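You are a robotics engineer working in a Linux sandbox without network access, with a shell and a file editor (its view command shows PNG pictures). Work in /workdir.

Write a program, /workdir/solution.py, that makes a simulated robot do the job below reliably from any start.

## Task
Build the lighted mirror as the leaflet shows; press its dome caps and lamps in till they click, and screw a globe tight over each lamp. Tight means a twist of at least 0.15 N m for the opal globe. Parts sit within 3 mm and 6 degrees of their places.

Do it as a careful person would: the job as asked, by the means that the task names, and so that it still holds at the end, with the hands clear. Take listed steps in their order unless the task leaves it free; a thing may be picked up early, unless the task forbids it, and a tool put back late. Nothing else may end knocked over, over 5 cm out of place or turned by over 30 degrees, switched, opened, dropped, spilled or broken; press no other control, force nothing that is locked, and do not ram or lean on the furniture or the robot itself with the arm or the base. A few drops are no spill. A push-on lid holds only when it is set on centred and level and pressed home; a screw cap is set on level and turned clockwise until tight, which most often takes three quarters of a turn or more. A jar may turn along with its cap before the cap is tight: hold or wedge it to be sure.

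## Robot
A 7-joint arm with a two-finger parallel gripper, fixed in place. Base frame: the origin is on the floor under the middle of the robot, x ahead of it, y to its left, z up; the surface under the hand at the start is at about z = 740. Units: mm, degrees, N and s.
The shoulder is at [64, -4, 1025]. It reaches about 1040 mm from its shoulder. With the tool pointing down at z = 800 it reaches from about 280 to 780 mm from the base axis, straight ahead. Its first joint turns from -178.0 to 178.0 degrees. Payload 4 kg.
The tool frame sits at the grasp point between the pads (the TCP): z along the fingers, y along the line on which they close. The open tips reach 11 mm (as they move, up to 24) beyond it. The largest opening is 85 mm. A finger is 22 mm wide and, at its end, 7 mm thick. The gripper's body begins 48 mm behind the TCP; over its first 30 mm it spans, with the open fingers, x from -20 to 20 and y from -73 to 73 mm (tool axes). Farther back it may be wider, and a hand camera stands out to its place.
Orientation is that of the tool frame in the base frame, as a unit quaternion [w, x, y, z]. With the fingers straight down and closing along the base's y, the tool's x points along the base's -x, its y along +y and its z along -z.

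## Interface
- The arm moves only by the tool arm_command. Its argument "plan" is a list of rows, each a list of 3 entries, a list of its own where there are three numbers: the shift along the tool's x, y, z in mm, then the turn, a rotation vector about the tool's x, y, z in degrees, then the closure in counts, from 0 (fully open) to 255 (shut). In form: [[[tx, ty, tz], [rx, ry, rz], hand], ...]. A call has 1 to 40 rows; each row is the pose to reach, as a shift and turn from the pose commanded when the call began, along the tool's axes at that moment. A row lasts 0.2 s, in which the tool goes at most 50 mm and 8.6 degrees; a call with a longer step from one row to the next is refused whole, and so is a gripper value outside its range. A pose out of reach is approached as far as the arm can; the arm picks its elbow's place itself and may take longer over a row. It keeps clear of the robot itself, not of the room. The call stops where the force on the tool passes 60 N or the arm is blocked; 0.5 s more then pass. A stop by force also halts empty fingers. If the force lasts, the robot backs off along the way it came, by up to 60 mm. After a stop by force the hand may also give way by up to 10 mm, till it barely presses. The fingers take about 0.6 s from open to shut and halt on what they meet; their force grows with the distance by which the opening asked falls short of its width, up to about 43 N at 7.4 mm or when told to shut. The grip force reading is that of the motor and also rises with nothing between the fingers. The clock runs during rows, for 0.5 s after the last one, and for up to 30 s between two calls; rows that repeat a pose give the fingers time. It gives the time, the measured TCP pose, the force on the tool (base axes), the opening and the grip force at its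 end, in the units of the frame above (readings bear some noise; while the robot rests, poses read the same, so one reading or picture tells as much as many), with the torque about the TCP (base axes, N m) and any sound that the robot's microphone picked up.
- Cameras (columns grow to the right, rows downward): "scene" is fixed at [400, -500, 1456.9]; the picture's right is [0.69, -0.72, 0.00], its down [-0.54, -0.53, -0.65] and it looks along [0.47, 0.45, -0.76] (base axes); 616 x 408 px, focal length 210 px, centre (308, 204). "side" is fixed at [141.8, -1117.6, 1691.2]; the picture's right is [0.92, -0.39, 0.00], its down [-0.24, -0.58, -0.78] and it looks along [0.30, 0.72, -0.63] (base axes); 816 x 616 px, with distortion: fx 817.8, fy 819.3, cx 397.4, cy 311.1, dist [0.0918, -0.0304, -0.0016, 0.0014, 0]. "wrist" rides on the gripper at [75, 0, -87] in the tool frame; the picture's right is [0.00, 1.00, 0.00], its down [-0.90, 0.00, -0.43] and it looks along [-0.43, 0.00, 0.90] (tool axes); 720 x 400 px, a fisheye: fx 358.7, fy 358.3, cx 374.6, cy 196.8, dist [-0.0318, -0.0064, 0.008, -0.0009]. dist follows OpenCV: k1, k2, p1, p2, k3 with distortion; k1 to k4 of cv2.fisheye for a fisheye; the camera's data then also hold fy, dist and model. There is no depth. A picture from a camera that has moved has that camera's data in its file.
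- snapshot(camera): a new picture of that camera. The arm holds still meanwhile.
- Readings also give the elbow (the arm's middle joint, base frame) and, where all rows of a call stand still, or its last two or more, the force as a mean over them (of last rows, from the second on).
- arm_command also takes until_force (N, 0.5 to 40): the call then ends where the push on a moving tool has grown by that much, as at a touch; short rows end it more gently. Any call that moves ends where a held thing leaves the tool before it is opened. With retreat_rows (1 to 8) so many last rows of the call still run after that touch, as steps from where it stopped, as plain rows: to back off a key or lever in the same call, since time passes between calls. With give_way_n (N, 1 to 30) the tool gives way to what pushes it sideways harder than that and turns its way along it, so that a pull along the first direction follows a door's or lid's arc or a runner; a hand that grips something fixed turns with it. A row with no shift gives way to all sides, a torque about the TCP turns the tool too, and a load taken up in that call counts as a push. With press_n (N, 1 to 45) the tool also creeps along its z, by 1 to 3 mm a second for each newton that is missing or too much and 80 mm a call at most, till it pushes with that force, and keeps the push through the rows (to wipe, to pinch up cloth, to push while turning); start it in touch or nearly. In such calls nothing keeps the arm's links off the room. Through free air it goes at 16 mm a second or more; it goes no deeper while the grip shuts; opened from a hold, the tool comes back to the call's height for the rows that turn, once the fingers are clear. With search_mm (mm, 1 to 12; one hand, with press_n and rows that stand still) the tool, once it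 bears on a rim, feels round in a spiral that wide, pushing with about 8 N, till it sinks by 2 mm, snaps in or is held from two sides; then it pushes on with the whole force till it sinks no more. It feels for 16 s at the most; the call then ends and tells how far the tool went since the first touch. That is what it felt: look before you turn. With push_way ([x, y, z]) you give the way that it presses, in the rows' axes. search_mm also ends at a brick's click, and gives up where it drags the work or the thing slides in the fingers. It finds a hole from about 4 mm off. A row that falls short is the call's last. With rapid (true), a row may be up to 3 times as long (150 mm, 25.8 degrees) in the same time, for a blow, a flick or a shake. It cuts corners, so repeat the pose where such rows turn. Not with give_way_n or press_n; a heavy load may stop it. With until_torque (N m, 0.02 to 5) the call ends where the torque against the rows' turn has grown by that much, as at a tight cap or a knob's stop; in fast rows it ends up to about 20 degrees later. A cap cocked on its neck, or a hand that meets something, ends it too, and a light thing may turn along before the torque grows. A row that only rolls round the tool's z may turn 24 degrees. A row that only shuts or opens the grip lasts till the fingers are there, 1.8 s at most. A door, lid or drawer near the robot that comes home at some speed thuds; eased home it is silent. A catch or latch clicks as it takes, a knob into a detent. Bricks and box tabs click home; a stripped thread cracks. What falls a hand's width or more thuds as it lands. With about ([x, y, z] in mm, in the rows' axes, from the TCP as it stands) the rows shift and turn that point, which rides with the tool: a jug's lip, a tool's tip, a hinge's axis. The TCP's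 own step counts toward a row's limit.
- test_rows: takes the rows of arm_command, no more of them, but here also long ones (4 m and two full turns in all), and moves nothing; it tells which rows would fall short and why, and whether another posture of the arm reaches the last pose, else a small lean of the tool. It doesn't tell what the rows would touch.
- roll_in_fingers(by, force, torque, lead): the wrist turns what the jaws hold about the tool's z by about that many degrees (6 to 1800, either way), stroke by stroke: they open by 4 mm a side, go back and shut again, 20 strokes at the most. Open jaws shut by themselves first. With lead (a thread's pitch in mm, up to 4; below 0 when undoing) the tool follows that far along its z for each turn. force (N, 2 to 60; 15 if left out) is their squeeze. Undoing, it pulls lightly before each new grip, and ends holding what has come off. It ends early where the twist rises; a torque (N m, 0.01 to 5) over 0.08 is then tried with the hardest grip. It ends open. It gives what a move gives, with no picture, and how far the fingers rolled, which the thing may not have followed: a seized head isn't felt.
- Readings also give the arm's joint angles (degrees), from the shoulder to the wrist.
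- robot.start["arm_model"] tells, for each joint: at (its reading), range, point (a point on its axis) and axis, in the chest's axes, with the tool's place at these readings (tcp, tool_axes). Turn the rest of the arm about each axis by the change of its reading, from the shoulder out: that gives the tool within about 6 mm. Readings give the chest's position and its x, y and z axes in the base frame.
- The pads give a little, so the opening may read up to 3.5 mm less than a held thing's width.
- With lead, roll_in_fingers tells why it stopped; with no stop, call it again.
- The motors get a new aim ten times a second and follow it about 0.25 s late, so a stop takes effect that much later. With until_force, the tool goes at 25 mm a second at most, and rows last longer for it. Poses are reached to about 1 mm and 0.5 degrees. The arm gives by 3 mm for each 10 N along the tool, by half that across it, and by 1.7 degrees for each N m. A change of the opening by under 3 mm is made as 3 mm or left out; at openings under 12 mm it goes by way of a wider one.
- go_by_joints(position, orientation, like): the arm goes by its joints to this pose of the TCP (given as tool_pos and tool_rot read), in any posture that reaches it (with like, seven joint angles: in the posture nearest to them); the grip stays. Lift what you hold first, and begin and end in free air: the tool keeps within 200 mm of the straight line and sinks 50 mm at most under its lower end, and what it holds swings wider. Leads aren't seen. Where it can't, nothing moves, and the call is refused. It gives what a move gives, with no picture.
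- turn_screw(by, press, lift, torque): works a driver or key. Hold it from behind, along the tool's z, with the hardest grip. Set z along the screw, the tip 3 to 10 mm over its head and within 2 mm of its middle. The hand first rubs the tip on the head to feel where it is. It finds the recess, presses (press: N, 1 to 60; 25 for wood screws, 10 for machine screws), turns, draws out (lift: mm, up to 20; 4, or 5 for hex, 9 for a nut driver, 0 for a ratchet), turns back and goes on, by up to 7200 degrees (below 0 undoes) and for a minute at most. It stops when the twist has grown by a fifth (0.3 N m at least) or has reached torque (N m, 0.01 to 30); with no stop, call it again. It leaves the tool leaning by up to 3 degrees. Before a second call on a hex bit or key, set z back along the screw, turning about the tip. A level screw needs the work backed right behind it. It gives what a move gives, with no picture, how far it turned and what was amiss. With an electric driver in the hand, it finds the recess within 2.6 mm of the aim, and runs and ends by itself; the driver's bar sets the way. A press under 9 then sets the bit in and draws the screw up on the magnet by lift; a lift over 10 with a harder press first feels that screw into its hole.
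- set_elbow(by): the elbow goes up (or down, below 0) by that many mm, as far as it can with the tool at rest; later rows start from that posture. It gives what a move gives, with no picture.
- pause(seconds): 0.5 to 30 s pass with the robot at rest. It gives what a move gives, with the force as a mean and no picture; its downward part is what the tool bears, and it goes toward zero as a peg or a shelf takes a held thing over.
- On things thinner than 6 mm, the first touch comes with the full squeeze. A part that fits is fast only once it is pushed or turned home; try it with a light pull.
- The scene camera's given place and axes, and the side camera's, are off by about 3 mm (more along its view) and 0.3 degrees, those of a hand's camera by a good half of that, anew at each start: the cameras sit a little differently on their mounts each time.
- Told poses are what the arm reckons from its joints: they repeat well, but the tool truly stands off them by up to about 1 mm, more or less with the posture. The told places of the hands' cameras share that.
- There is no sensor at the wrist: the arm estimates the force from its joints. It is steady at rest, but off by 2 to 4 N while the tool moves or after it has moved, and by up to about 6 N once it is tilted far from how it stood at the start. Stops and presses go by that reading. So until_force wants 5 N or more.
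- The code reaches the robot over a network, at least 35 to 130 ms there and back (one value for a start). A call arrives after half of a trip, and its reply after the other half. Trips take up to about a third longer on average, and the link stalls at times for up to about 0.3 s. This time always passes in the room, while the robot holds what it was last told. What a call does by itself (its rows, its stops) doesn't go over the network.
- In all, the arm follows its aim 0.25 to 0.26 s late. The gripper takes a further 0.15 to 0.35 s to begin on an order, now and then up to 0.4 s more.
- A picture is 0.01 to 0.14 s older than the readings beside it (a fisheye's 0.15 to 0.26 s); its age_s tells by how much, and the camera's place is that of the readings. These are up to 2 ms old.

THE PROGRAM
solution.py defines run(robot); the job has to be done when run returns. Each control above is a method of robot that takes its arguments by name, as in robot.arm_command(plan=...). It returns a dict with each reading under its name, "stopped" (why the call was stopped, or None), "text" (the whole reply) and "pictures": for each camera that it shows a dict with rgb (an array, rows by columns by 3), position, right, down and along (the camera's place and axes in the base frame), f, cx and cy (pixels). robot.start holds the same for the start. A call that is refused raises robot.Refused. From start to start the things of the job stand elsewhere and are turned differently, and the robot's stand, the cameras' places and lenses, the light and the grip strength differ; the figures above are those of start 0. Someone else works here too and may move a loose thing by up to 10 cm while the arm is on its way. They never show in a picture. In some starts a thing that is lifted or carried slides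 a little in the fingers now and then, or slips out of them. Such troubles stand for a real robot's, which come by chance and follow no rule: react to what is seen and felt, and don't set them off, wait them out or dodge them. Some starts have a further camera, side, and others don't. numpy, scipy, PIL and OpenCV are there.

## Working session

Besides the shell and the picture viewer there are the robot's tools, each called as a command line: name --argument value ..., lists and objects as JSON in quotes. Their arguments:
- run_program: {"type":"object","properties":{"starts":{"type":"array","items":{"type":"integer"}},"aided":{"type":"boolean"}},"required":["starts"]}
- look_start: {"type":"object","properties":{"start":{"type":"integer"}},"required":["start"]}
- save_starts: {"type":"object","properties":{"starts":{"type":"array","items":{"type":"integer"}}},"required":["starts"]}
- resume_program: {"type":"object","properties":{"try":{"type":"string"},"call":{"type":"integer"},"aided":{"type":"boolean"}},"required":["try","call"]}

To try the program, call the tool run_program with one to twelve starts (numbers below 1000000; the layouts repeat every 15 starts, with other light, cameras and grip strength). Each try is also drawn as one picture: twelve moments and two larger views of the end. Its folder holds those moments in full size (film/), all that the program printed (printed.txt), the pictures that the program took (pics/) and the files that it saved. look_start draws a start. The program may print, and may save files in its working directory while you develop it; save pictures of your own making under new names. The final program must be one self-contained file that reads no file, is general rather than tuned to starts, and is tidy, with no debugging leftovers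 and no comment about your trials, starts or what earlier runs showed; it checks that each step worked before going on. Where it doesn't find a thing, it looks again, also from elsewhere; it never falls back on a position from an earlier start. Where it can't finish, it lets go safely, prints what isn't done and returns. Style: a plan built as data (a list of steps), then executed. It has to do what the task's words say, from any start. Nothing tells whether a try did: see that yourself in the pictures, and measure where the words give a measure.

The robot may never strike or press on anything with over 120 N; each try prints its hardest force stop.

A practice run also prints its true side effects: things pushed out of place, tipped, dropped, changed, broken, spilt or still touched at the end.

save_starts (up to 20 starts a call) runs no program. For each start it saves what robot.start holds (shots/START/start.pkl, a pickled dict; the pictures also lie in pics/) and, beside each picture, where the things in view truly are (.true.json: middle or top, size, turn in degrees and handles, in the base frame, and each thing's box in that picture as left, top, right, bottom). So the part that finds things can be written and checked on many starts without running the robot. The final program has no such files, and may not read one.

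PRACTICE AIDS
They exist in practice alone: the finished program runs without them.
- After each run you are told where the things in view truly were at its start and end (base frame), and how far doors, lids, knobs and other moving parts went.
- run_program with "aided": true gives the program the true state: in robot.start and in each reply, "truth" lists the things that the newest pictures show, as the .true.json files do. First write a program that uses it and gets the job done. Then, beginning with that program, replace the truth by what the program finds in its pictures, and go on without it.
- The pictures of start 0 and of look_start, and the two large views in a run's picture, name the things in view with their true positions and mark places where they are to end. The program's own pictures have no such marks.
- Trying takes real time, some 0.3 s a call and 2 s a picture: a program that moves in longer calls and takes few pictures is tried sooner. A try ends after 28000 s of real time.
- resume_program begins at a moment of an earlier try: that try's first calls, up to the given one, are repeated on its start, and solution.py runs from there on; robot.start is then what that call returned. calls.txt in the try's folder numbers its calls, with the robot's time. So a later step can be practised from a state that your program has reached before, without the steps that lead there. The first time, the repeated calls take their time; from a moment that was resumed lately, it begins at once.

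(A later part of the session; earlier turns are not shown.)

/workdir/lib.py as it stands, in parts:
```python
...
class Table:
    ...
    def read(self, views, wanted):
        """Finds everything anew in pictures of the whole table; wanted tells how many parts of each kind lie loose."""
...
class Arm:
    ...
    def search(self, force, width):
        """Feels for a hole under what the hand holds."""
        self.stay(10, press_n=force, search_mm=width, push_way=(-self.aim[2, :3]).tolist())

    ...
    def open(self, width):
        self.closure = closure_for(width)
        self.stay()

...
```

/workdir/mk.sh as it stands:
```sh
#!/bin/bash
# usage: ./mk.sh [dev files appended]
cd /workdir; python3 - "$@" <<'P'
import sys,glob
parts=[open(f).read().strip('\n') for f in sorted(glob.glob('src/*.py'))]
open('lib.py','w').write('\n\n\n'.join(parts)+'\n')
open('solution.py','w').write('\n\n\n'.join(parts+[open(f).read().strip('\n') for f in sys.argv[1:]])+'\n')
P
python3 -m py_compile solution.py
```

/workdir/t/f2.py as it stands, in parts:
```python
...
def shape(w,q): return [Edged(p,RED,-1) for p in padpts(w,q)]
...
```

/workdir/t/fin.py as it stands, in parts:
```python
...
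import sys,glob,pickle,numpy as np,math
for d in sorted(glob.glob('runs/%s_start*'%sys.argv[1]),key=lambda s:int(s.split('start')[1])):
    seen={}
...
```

View /workdir/runs/024_start209/film.png

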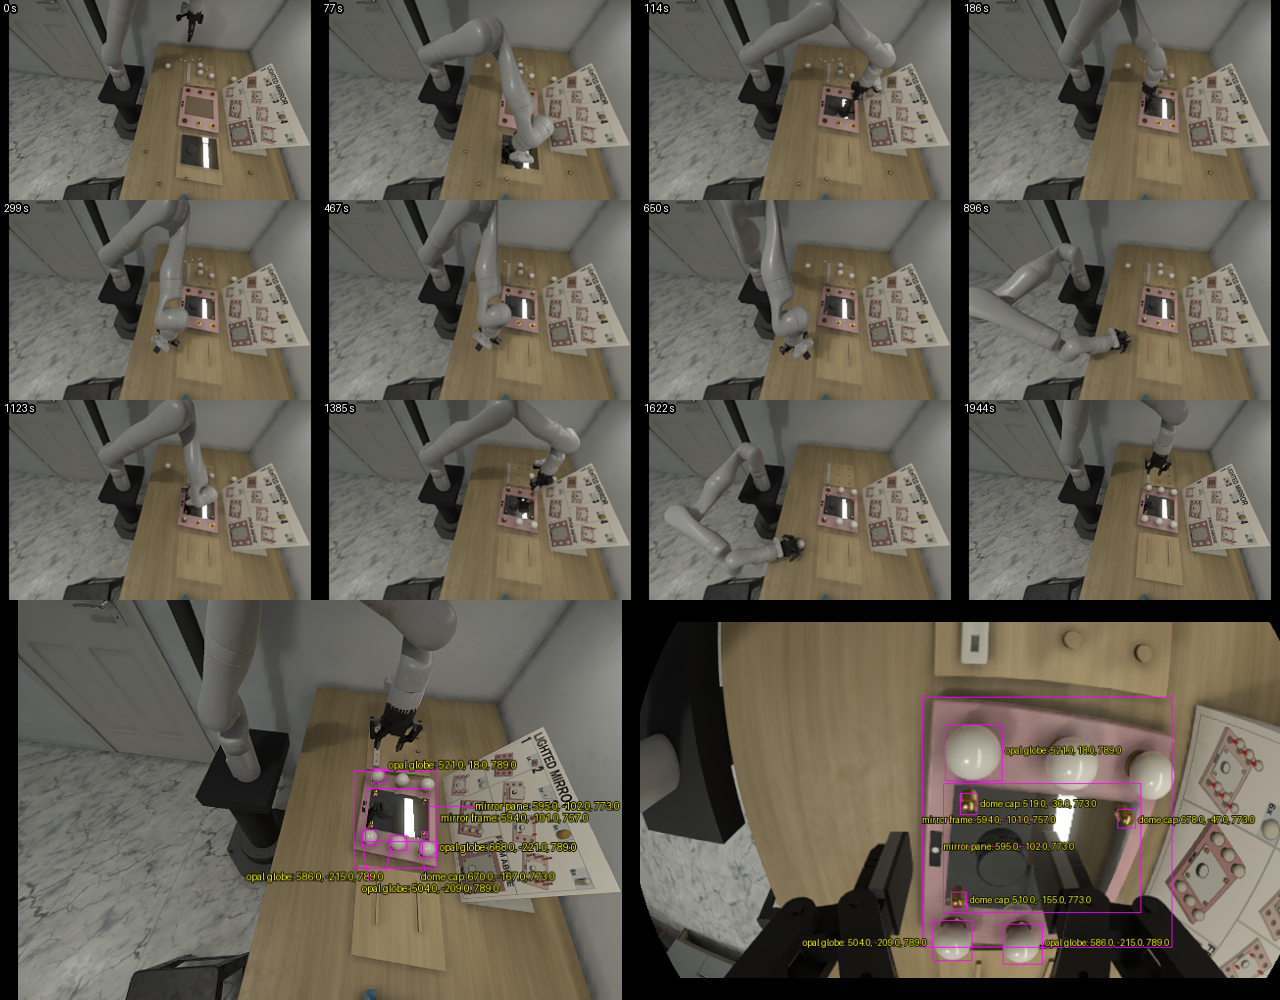

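```bash
cd /workdir; cat > t/ends.py <<'P'
import cv2,glob,sys,numpy as np,re
ds=sorted(glob.glob('runs/%s_start*'%sys.argv[1])); tiles=[]
for d in ds:
    im=cv2.imread(d+'/film.png'); t=im[620:980,640:1280]; t=cv2.resize(t,(533,300)); cv2.putText(t,d[-8:],(5,20),0,.7,(0,255,0),2); tiles.append(t)
while len(tiles)%3: tiles.append(tiles[0]*0)
cv2.imwrite('v/ends.png',np.vstack([np.hstack(tiles[i:i+3]) for i in range(0,len(tiles),3)]))
tiles=[]
for d in ds:
    im=cv2.imread(sorted(glob.glob(d+'/film/*'))[-1]); h,w=im.shape[:2]
    k=im.astype(float)+4; r=k[...,2]/k[...,1]; b=k[...,0]/k[...,1]
    m=((r>1.15)&(b>0.9)&(k[...,1]>50)).astype(np.uint8); m=cv2.GaussianBlur(m.astype(np.float32),(0,0),20); y,x=np.unravel_index(m.argmax(),m.shape)
    x=int(np.clip(x,100,w-100)); y=int(np.clip(y,80,h-80))
    t=cv2.resize(im[y-80:y+80,x-100:x+100],None,fx=2,fy=2,interpolation=cv2.INTER_CUBIC); cv2.putText(t,d[-8:],(5,20),0,.7,(0,255,0),2); tiles.append(t)
while len(tiles)%4: tiles.append(tiles[0]*0)
cv2.imwrite('v/ends2.png',np.vstack([np.hstack(tiles[i:i+4]) for i in range(0,len(tiles),4)]))
P
python3 t/ends.py 024; grep -B1 "= twist" runs/023_start56/log.txt | grep -v "^--" | tail -24 | cut -c1-260
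```

```text
#948 arm_ 22 {'until_torque': 0.3} t 1633.1 r2946 [487.7, -73.4, 796.8] F [-1.2, 1.2, -1.0] Tz -0.2 w 42.4 j [-21, 38, -16, 108, 17, 36, 77] stopped in row 2: the torque grew by the amount asked; the commanded pose is now the measured one
= twist 2
#949 arm_ 22 {'until_torque': 0.3} t 1634.1 r2948 [487.5, -75.6, 796.5] F [0.4, -2.2, 0.5] Tz -0.13 w 42.8 j [-20, 38, -15, 107, 15, 36, 73] stopped in row 3: the torque grew by the amount asked; the commanded pose is now the measured one
= twist 6
#972 arm_ 8 {'until_torque': 0.3} t 1674.1 r3015 [481.8, 153.7, 804.7] F [-1.2, 3.0, 2.8] Tz -0.07 w 42.4 j [44, 41, 38, 106, -35, 45, -86]
= twist 234
#973 arm_ 8 {'until_torque': 0.3} t 1676.2 r3021 [482.1, 153.6, 804.5] F [0.3, 1.6, -0.8] Tz 0.12 w 42.4 j [50, 44, 47, 106, -43, 49, -116] stopped in row 6: the torque grew by the amount asked; the commanded pose is now the measured one
= twist 37
#980 arm_ 8 {'until_torque': 0.3} t 1694.4 r3052 [481.6, 153.3, 804.4] F [0.7, -0.2, 3.4] Tz 0.07 w 42.8 j [52, 46, 51, 106, -46, 52, -89]
= twist 231
#981 arm_ 8 {'until_torque': 0.3} t 1696.5 r3058 [481.7, 153.3, 803.7] F [-1.1, 0.1, 4.5] Tz 0.01 w 42.8 j [57, 52, 62, 106, -55, 59, -132]
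= twist 51
#988 arm_ 7 {'until_torque': 0.3} t 1713.8 r3087 [481.3, 152.8, 801.5] F [0.9, 0.2, 2.6] Tz 0.1 w 42.8 j [52, 47, 52, 106, -47, 52, -91]
= twist 224
#989 arm_ 8 {'until_torque': 0.3} t 1716.0 r3093 [481.0, 153.3, 801.2] F [1.1, 0.4, 5.1] Tz 0.07 w 42.8 j [58, 52, 63, 106, -55, 59, -133]
= twist 49
#996 arm_ 7 {'until_torque': 0.3} t 1733.2 r3125 [481.3, 153.0, 798.9] F [2.5, 0.2, 2.0] Tz -0.17 w 42.4 j [52, 47, 52, 106, -47, 51, -90]
= twist 224
#997 arm_ 8 {'until_torque': 0.3} t 1734.3 r3128 [481.3, 153.0, 798.9] F [0.5, 0.0, 0.1] Tz -0.09 w 42.4 j [54, 48, 54, 106, -49, 52, -99] stopped in row 3: the torque grew by the amount asked; the commanded pose is now the measured one
= twist 10
#998 arm_ 6 {'until_torque': 0.3} t 1735.5 r3131 [481.3, 153.1, 798.8] F [1.1, -0.3, -0.1] Tz -0.1 w 42.4 j [55, 49, 56, 106, -50, 54, -109] stopped in row 3: the torque grew by the amount asked; the commanded pose is now the measured one
= twist 11
#1004 arm_ 22 {'until_torque': 0.3} t 1745.5 r3146 [481.0, 154.0, 799.8] F [-1.2, 0.8, 0.5] Tz -0.16 w 42.8 j [7, 40, -19, 104, 19, 40, 68] stopped in row 3: the torque grew by the amount asked; the commanded pose is now the measured one
= twist 9
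```

View /workdir/v/ends2.png

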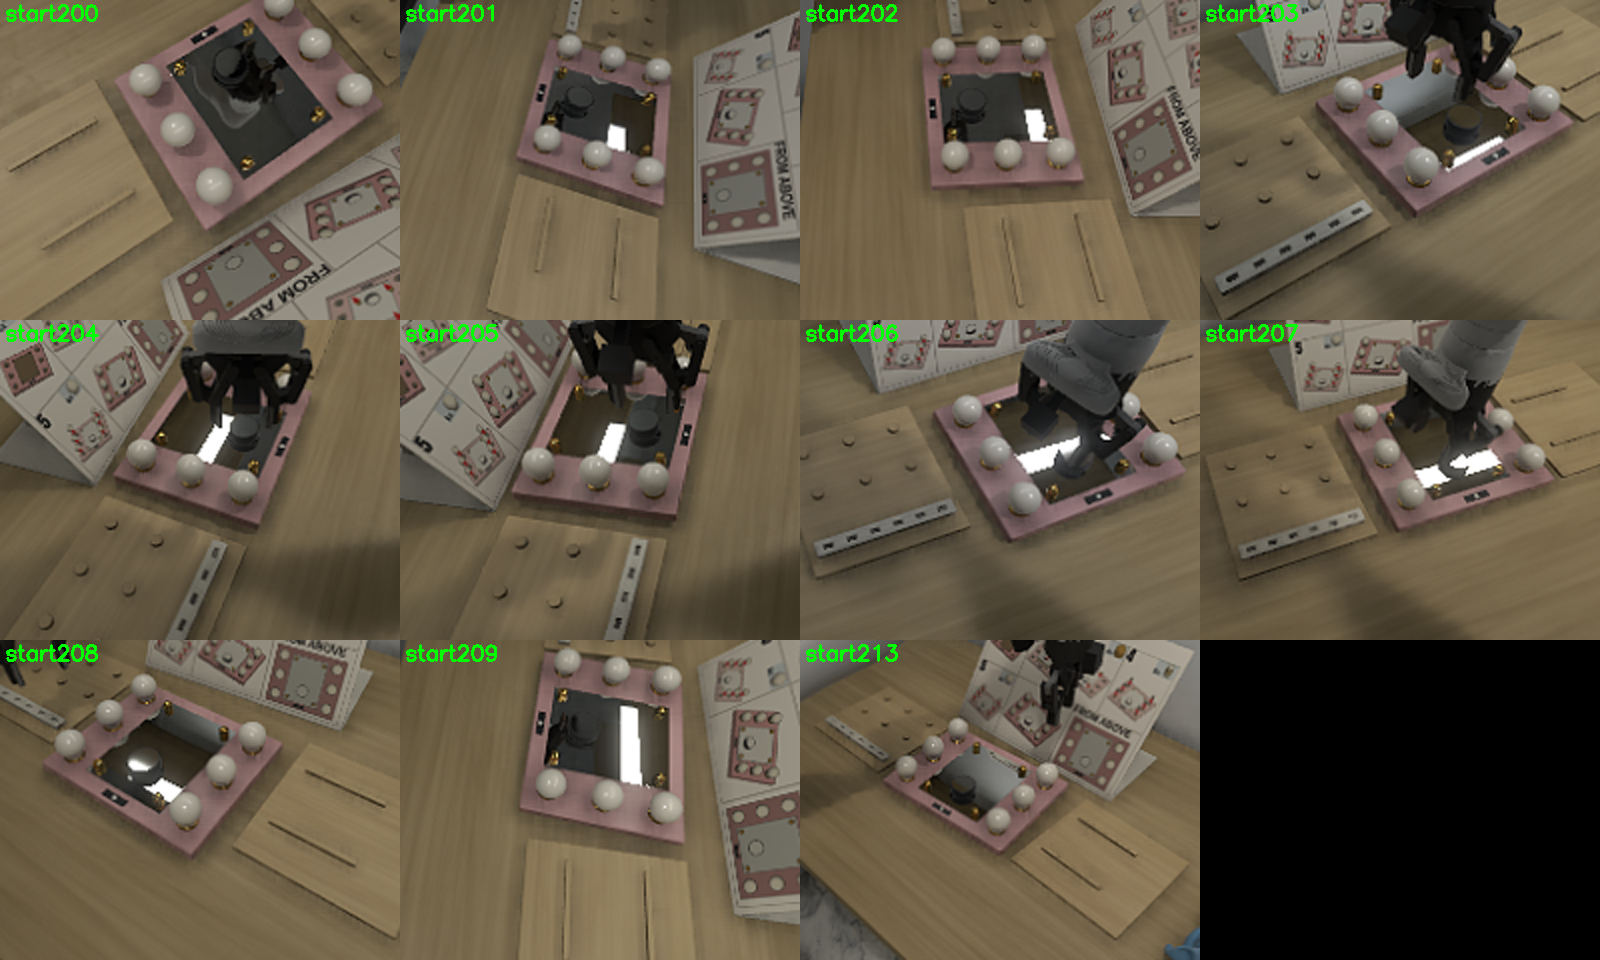

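View /workdir/v/ends.png

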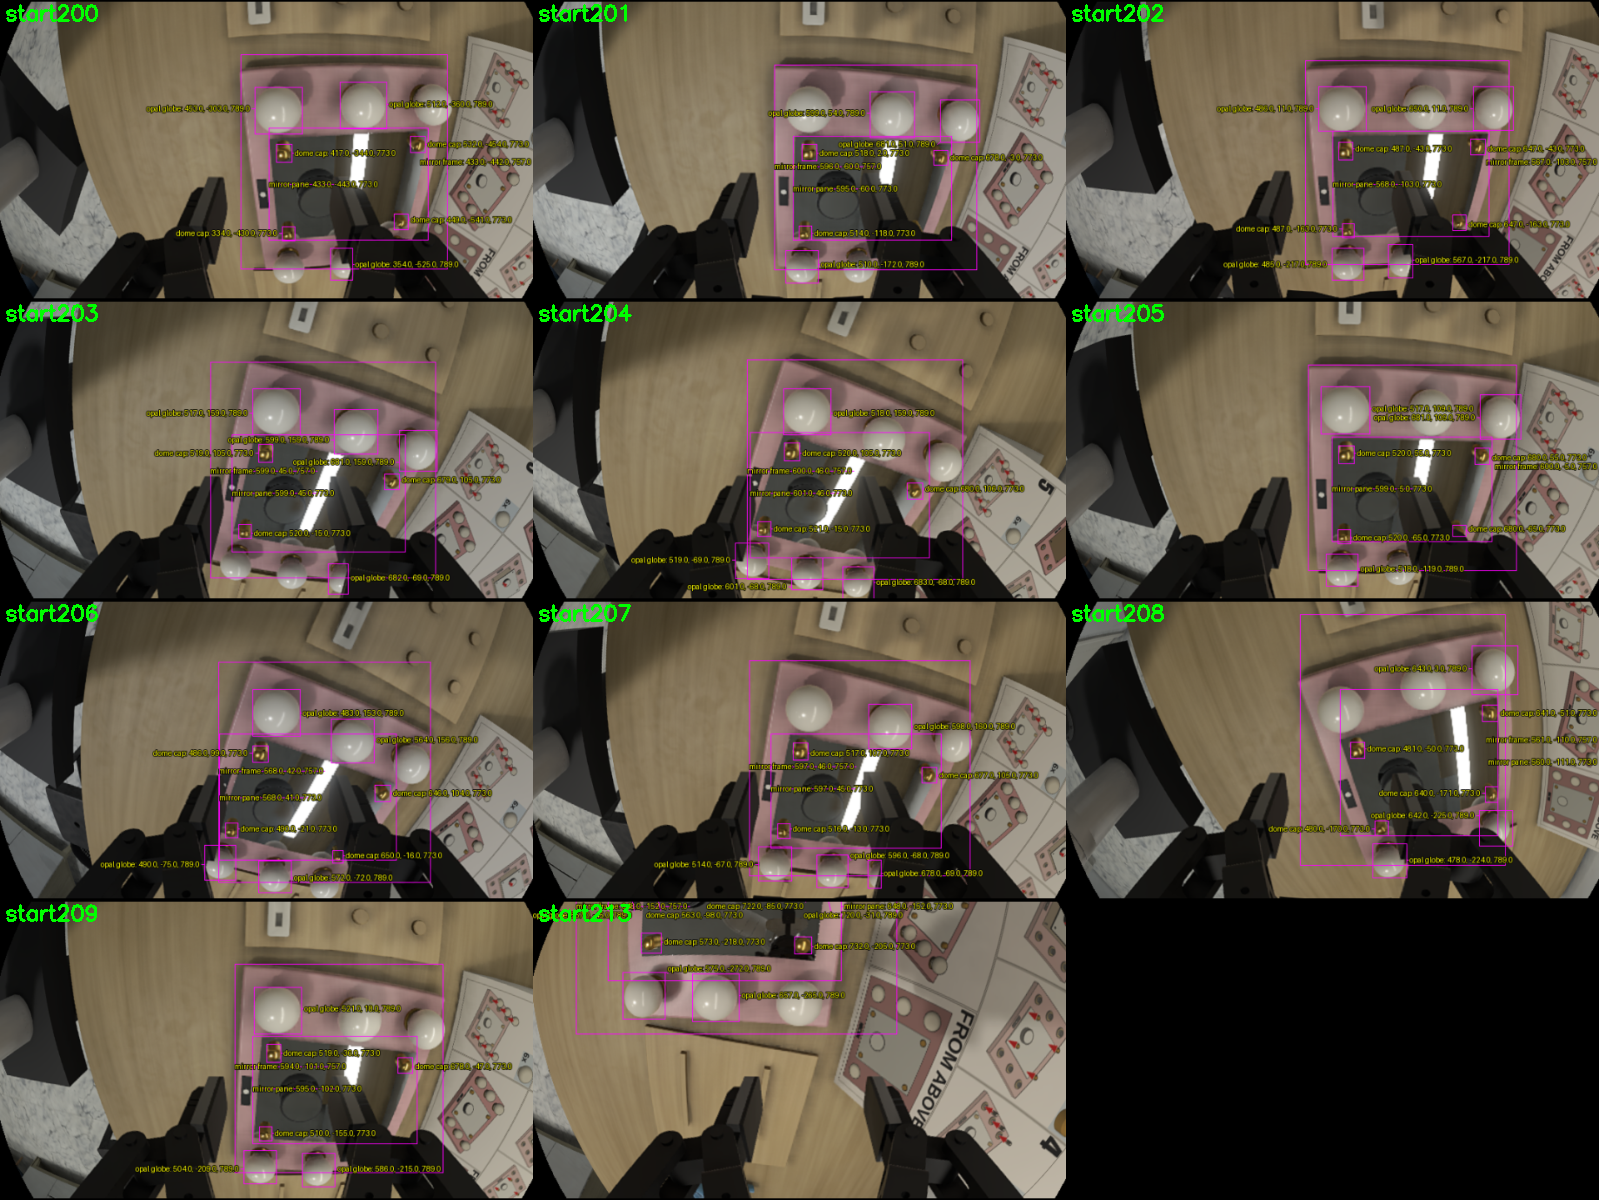

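```bash
cd /workdir
timeout 100 python3 - <<'P'
import re,glob,numpy as np
rows=[]
for f in sorted(glob.glob('runs/02[23]_start*/log.txt')):
    for st in open(f).read().split('=== STEP')[1:]:
        if not st.startswith(' screw_on'): continue
        st=st.split('= present')[-1]
        if 'TROUBLE' in st: continue
        L=st.splitlines(); tw=[]
        for i,l in enumerate(L):
            if l.startswith('= twist'):
                p=L[i-1]; z=float(re.search(r'\[[-\d.]+, [-\d.]+, ([\d.]+)\] F',p).group(1))
                tw.append((int(l.split()[2]),'torque grew' in p,float(re.search(r'Tz ([-\d.]+)',p).group(1)),z))
        if tw: rows.append((f,tw))
tot=np.array([sum(max(t[0],0) for t in tw) for _,tw in rows])
print(len(rows),np.percentile(tot,[0,5,25,50,75,95,100]))
first=np.array([sum(max(t[0],0) for t in tw[:-2]) for _,tw in rows]); print(np.percentile(first,[0,5,25,50,75,95,100]))
last=np.array([[t[0] for t in tw[-2:]] for _,tw in rows]); print(np.percentile(last,[0,5,50,95,100],axis=0))
T=np.array([[t[2] for t in tw[-3:]] for _,tw in rows]); print(np.percentile(T,[0,5,50,95,100],axis=0))
mid=[t for _,tw in rows for k,t in enumerate(tw) if sum(max(u[0],0) for u in tw[:k+1])<1000]
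print('false stops',sum(t[1] for t in mid),len(mid),'Tz mid',np.percentile([t[2] for t in mid],[5,50,95]))
for i in np.argsort(tot)[:6]: print(rows[i][0],tot[i],[(t[0],int(t[1]),t[2]) for t in rows[i][1]])
P
```

```text
120 [1079.   1084.   1088.   1092.   1097.   1107.45 1365.  ]
[1056.   1067.9  1076.   1081.   1084.   1099.05 1358.  ]
[[ 1.   2. ]
 [ 2.   3. ]
 [ 5.   7. ]
 [14.  12.1]
 [24.  21. ]]
[[-0.42   -0.4    -0.44  ]
 [-0.3405 -0.321  -0.3305]
 [-0.18   -0.19   -0.195 ]
 [ 0.     -0.0195 -0.02  ]
 [ 0.15    0.24    0.05  ]]
false stops 37 584 Tz mid [-0.1   0.04  0.18]
runs/022_start52/log.txt 1079 [(234, 0, 0.21), (52, 0, -0.09), (210, 0, -0.03), (51, 0, 0.19), (199, 1, 0.07), (69, 0, 0.08), (229, 0, 0.08), (25, 1, -0.15), (5, 1, -0.18), (5, 1, -0.09)]
runs/023_start56/log.txt 1080 [(234, 0, -0.07), (37, 1, 0.12), (231, 0, 0.07), (51, 0, 0.01), (224, 0, 0.1), (49, 0, 0.07), (224, 0, -0.17), (10, 1, -0.09), (11, 1, -0.1), (9, 1, -0.16)]
runs/022_start57/log.txt 1081 [(242, 0, 0.05), (249, 0, 0.05), (260, 0, 0.03), (253, 0, 0.16), (67, 1, -0.23), (3, 1, -0.06), (7, 1, -0.1)]
runs/023_start65/log.txt 1083 [(239, 0, 0.1), (48, 0, 0.24), (228, 0, 0.01), (46, 0, 0.05), (101, 1, 0.09), (151, 0, 0.08), (228, 0, 0.08), (37, 1, -0.06), (1, 1, -0.2), (4, 1, -0.16)]
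runs/023_start68/log.txt 1083 [(251, 0, 0.02), (244, 0, 0.06), (251, 0, -0.08), (254, 0, 0.03), (68, 1, -0.36), (9, 1, -0.19), (6, 1, -0.29)]
runs/022_start57/log.txt 1084 [(239, 0, -0.01), (261, 0, -0.03), (254, 0, 0.1), (246, 0, 0.02), (75, 1, -0.25), (5, 1, -0.29), (4, 1, -0.24)]
```

```bash
cd /workdir; cp solution.py final_024.py; ./mk.sh t/dev.py t/devjob.py
```

```text
(no output)
```

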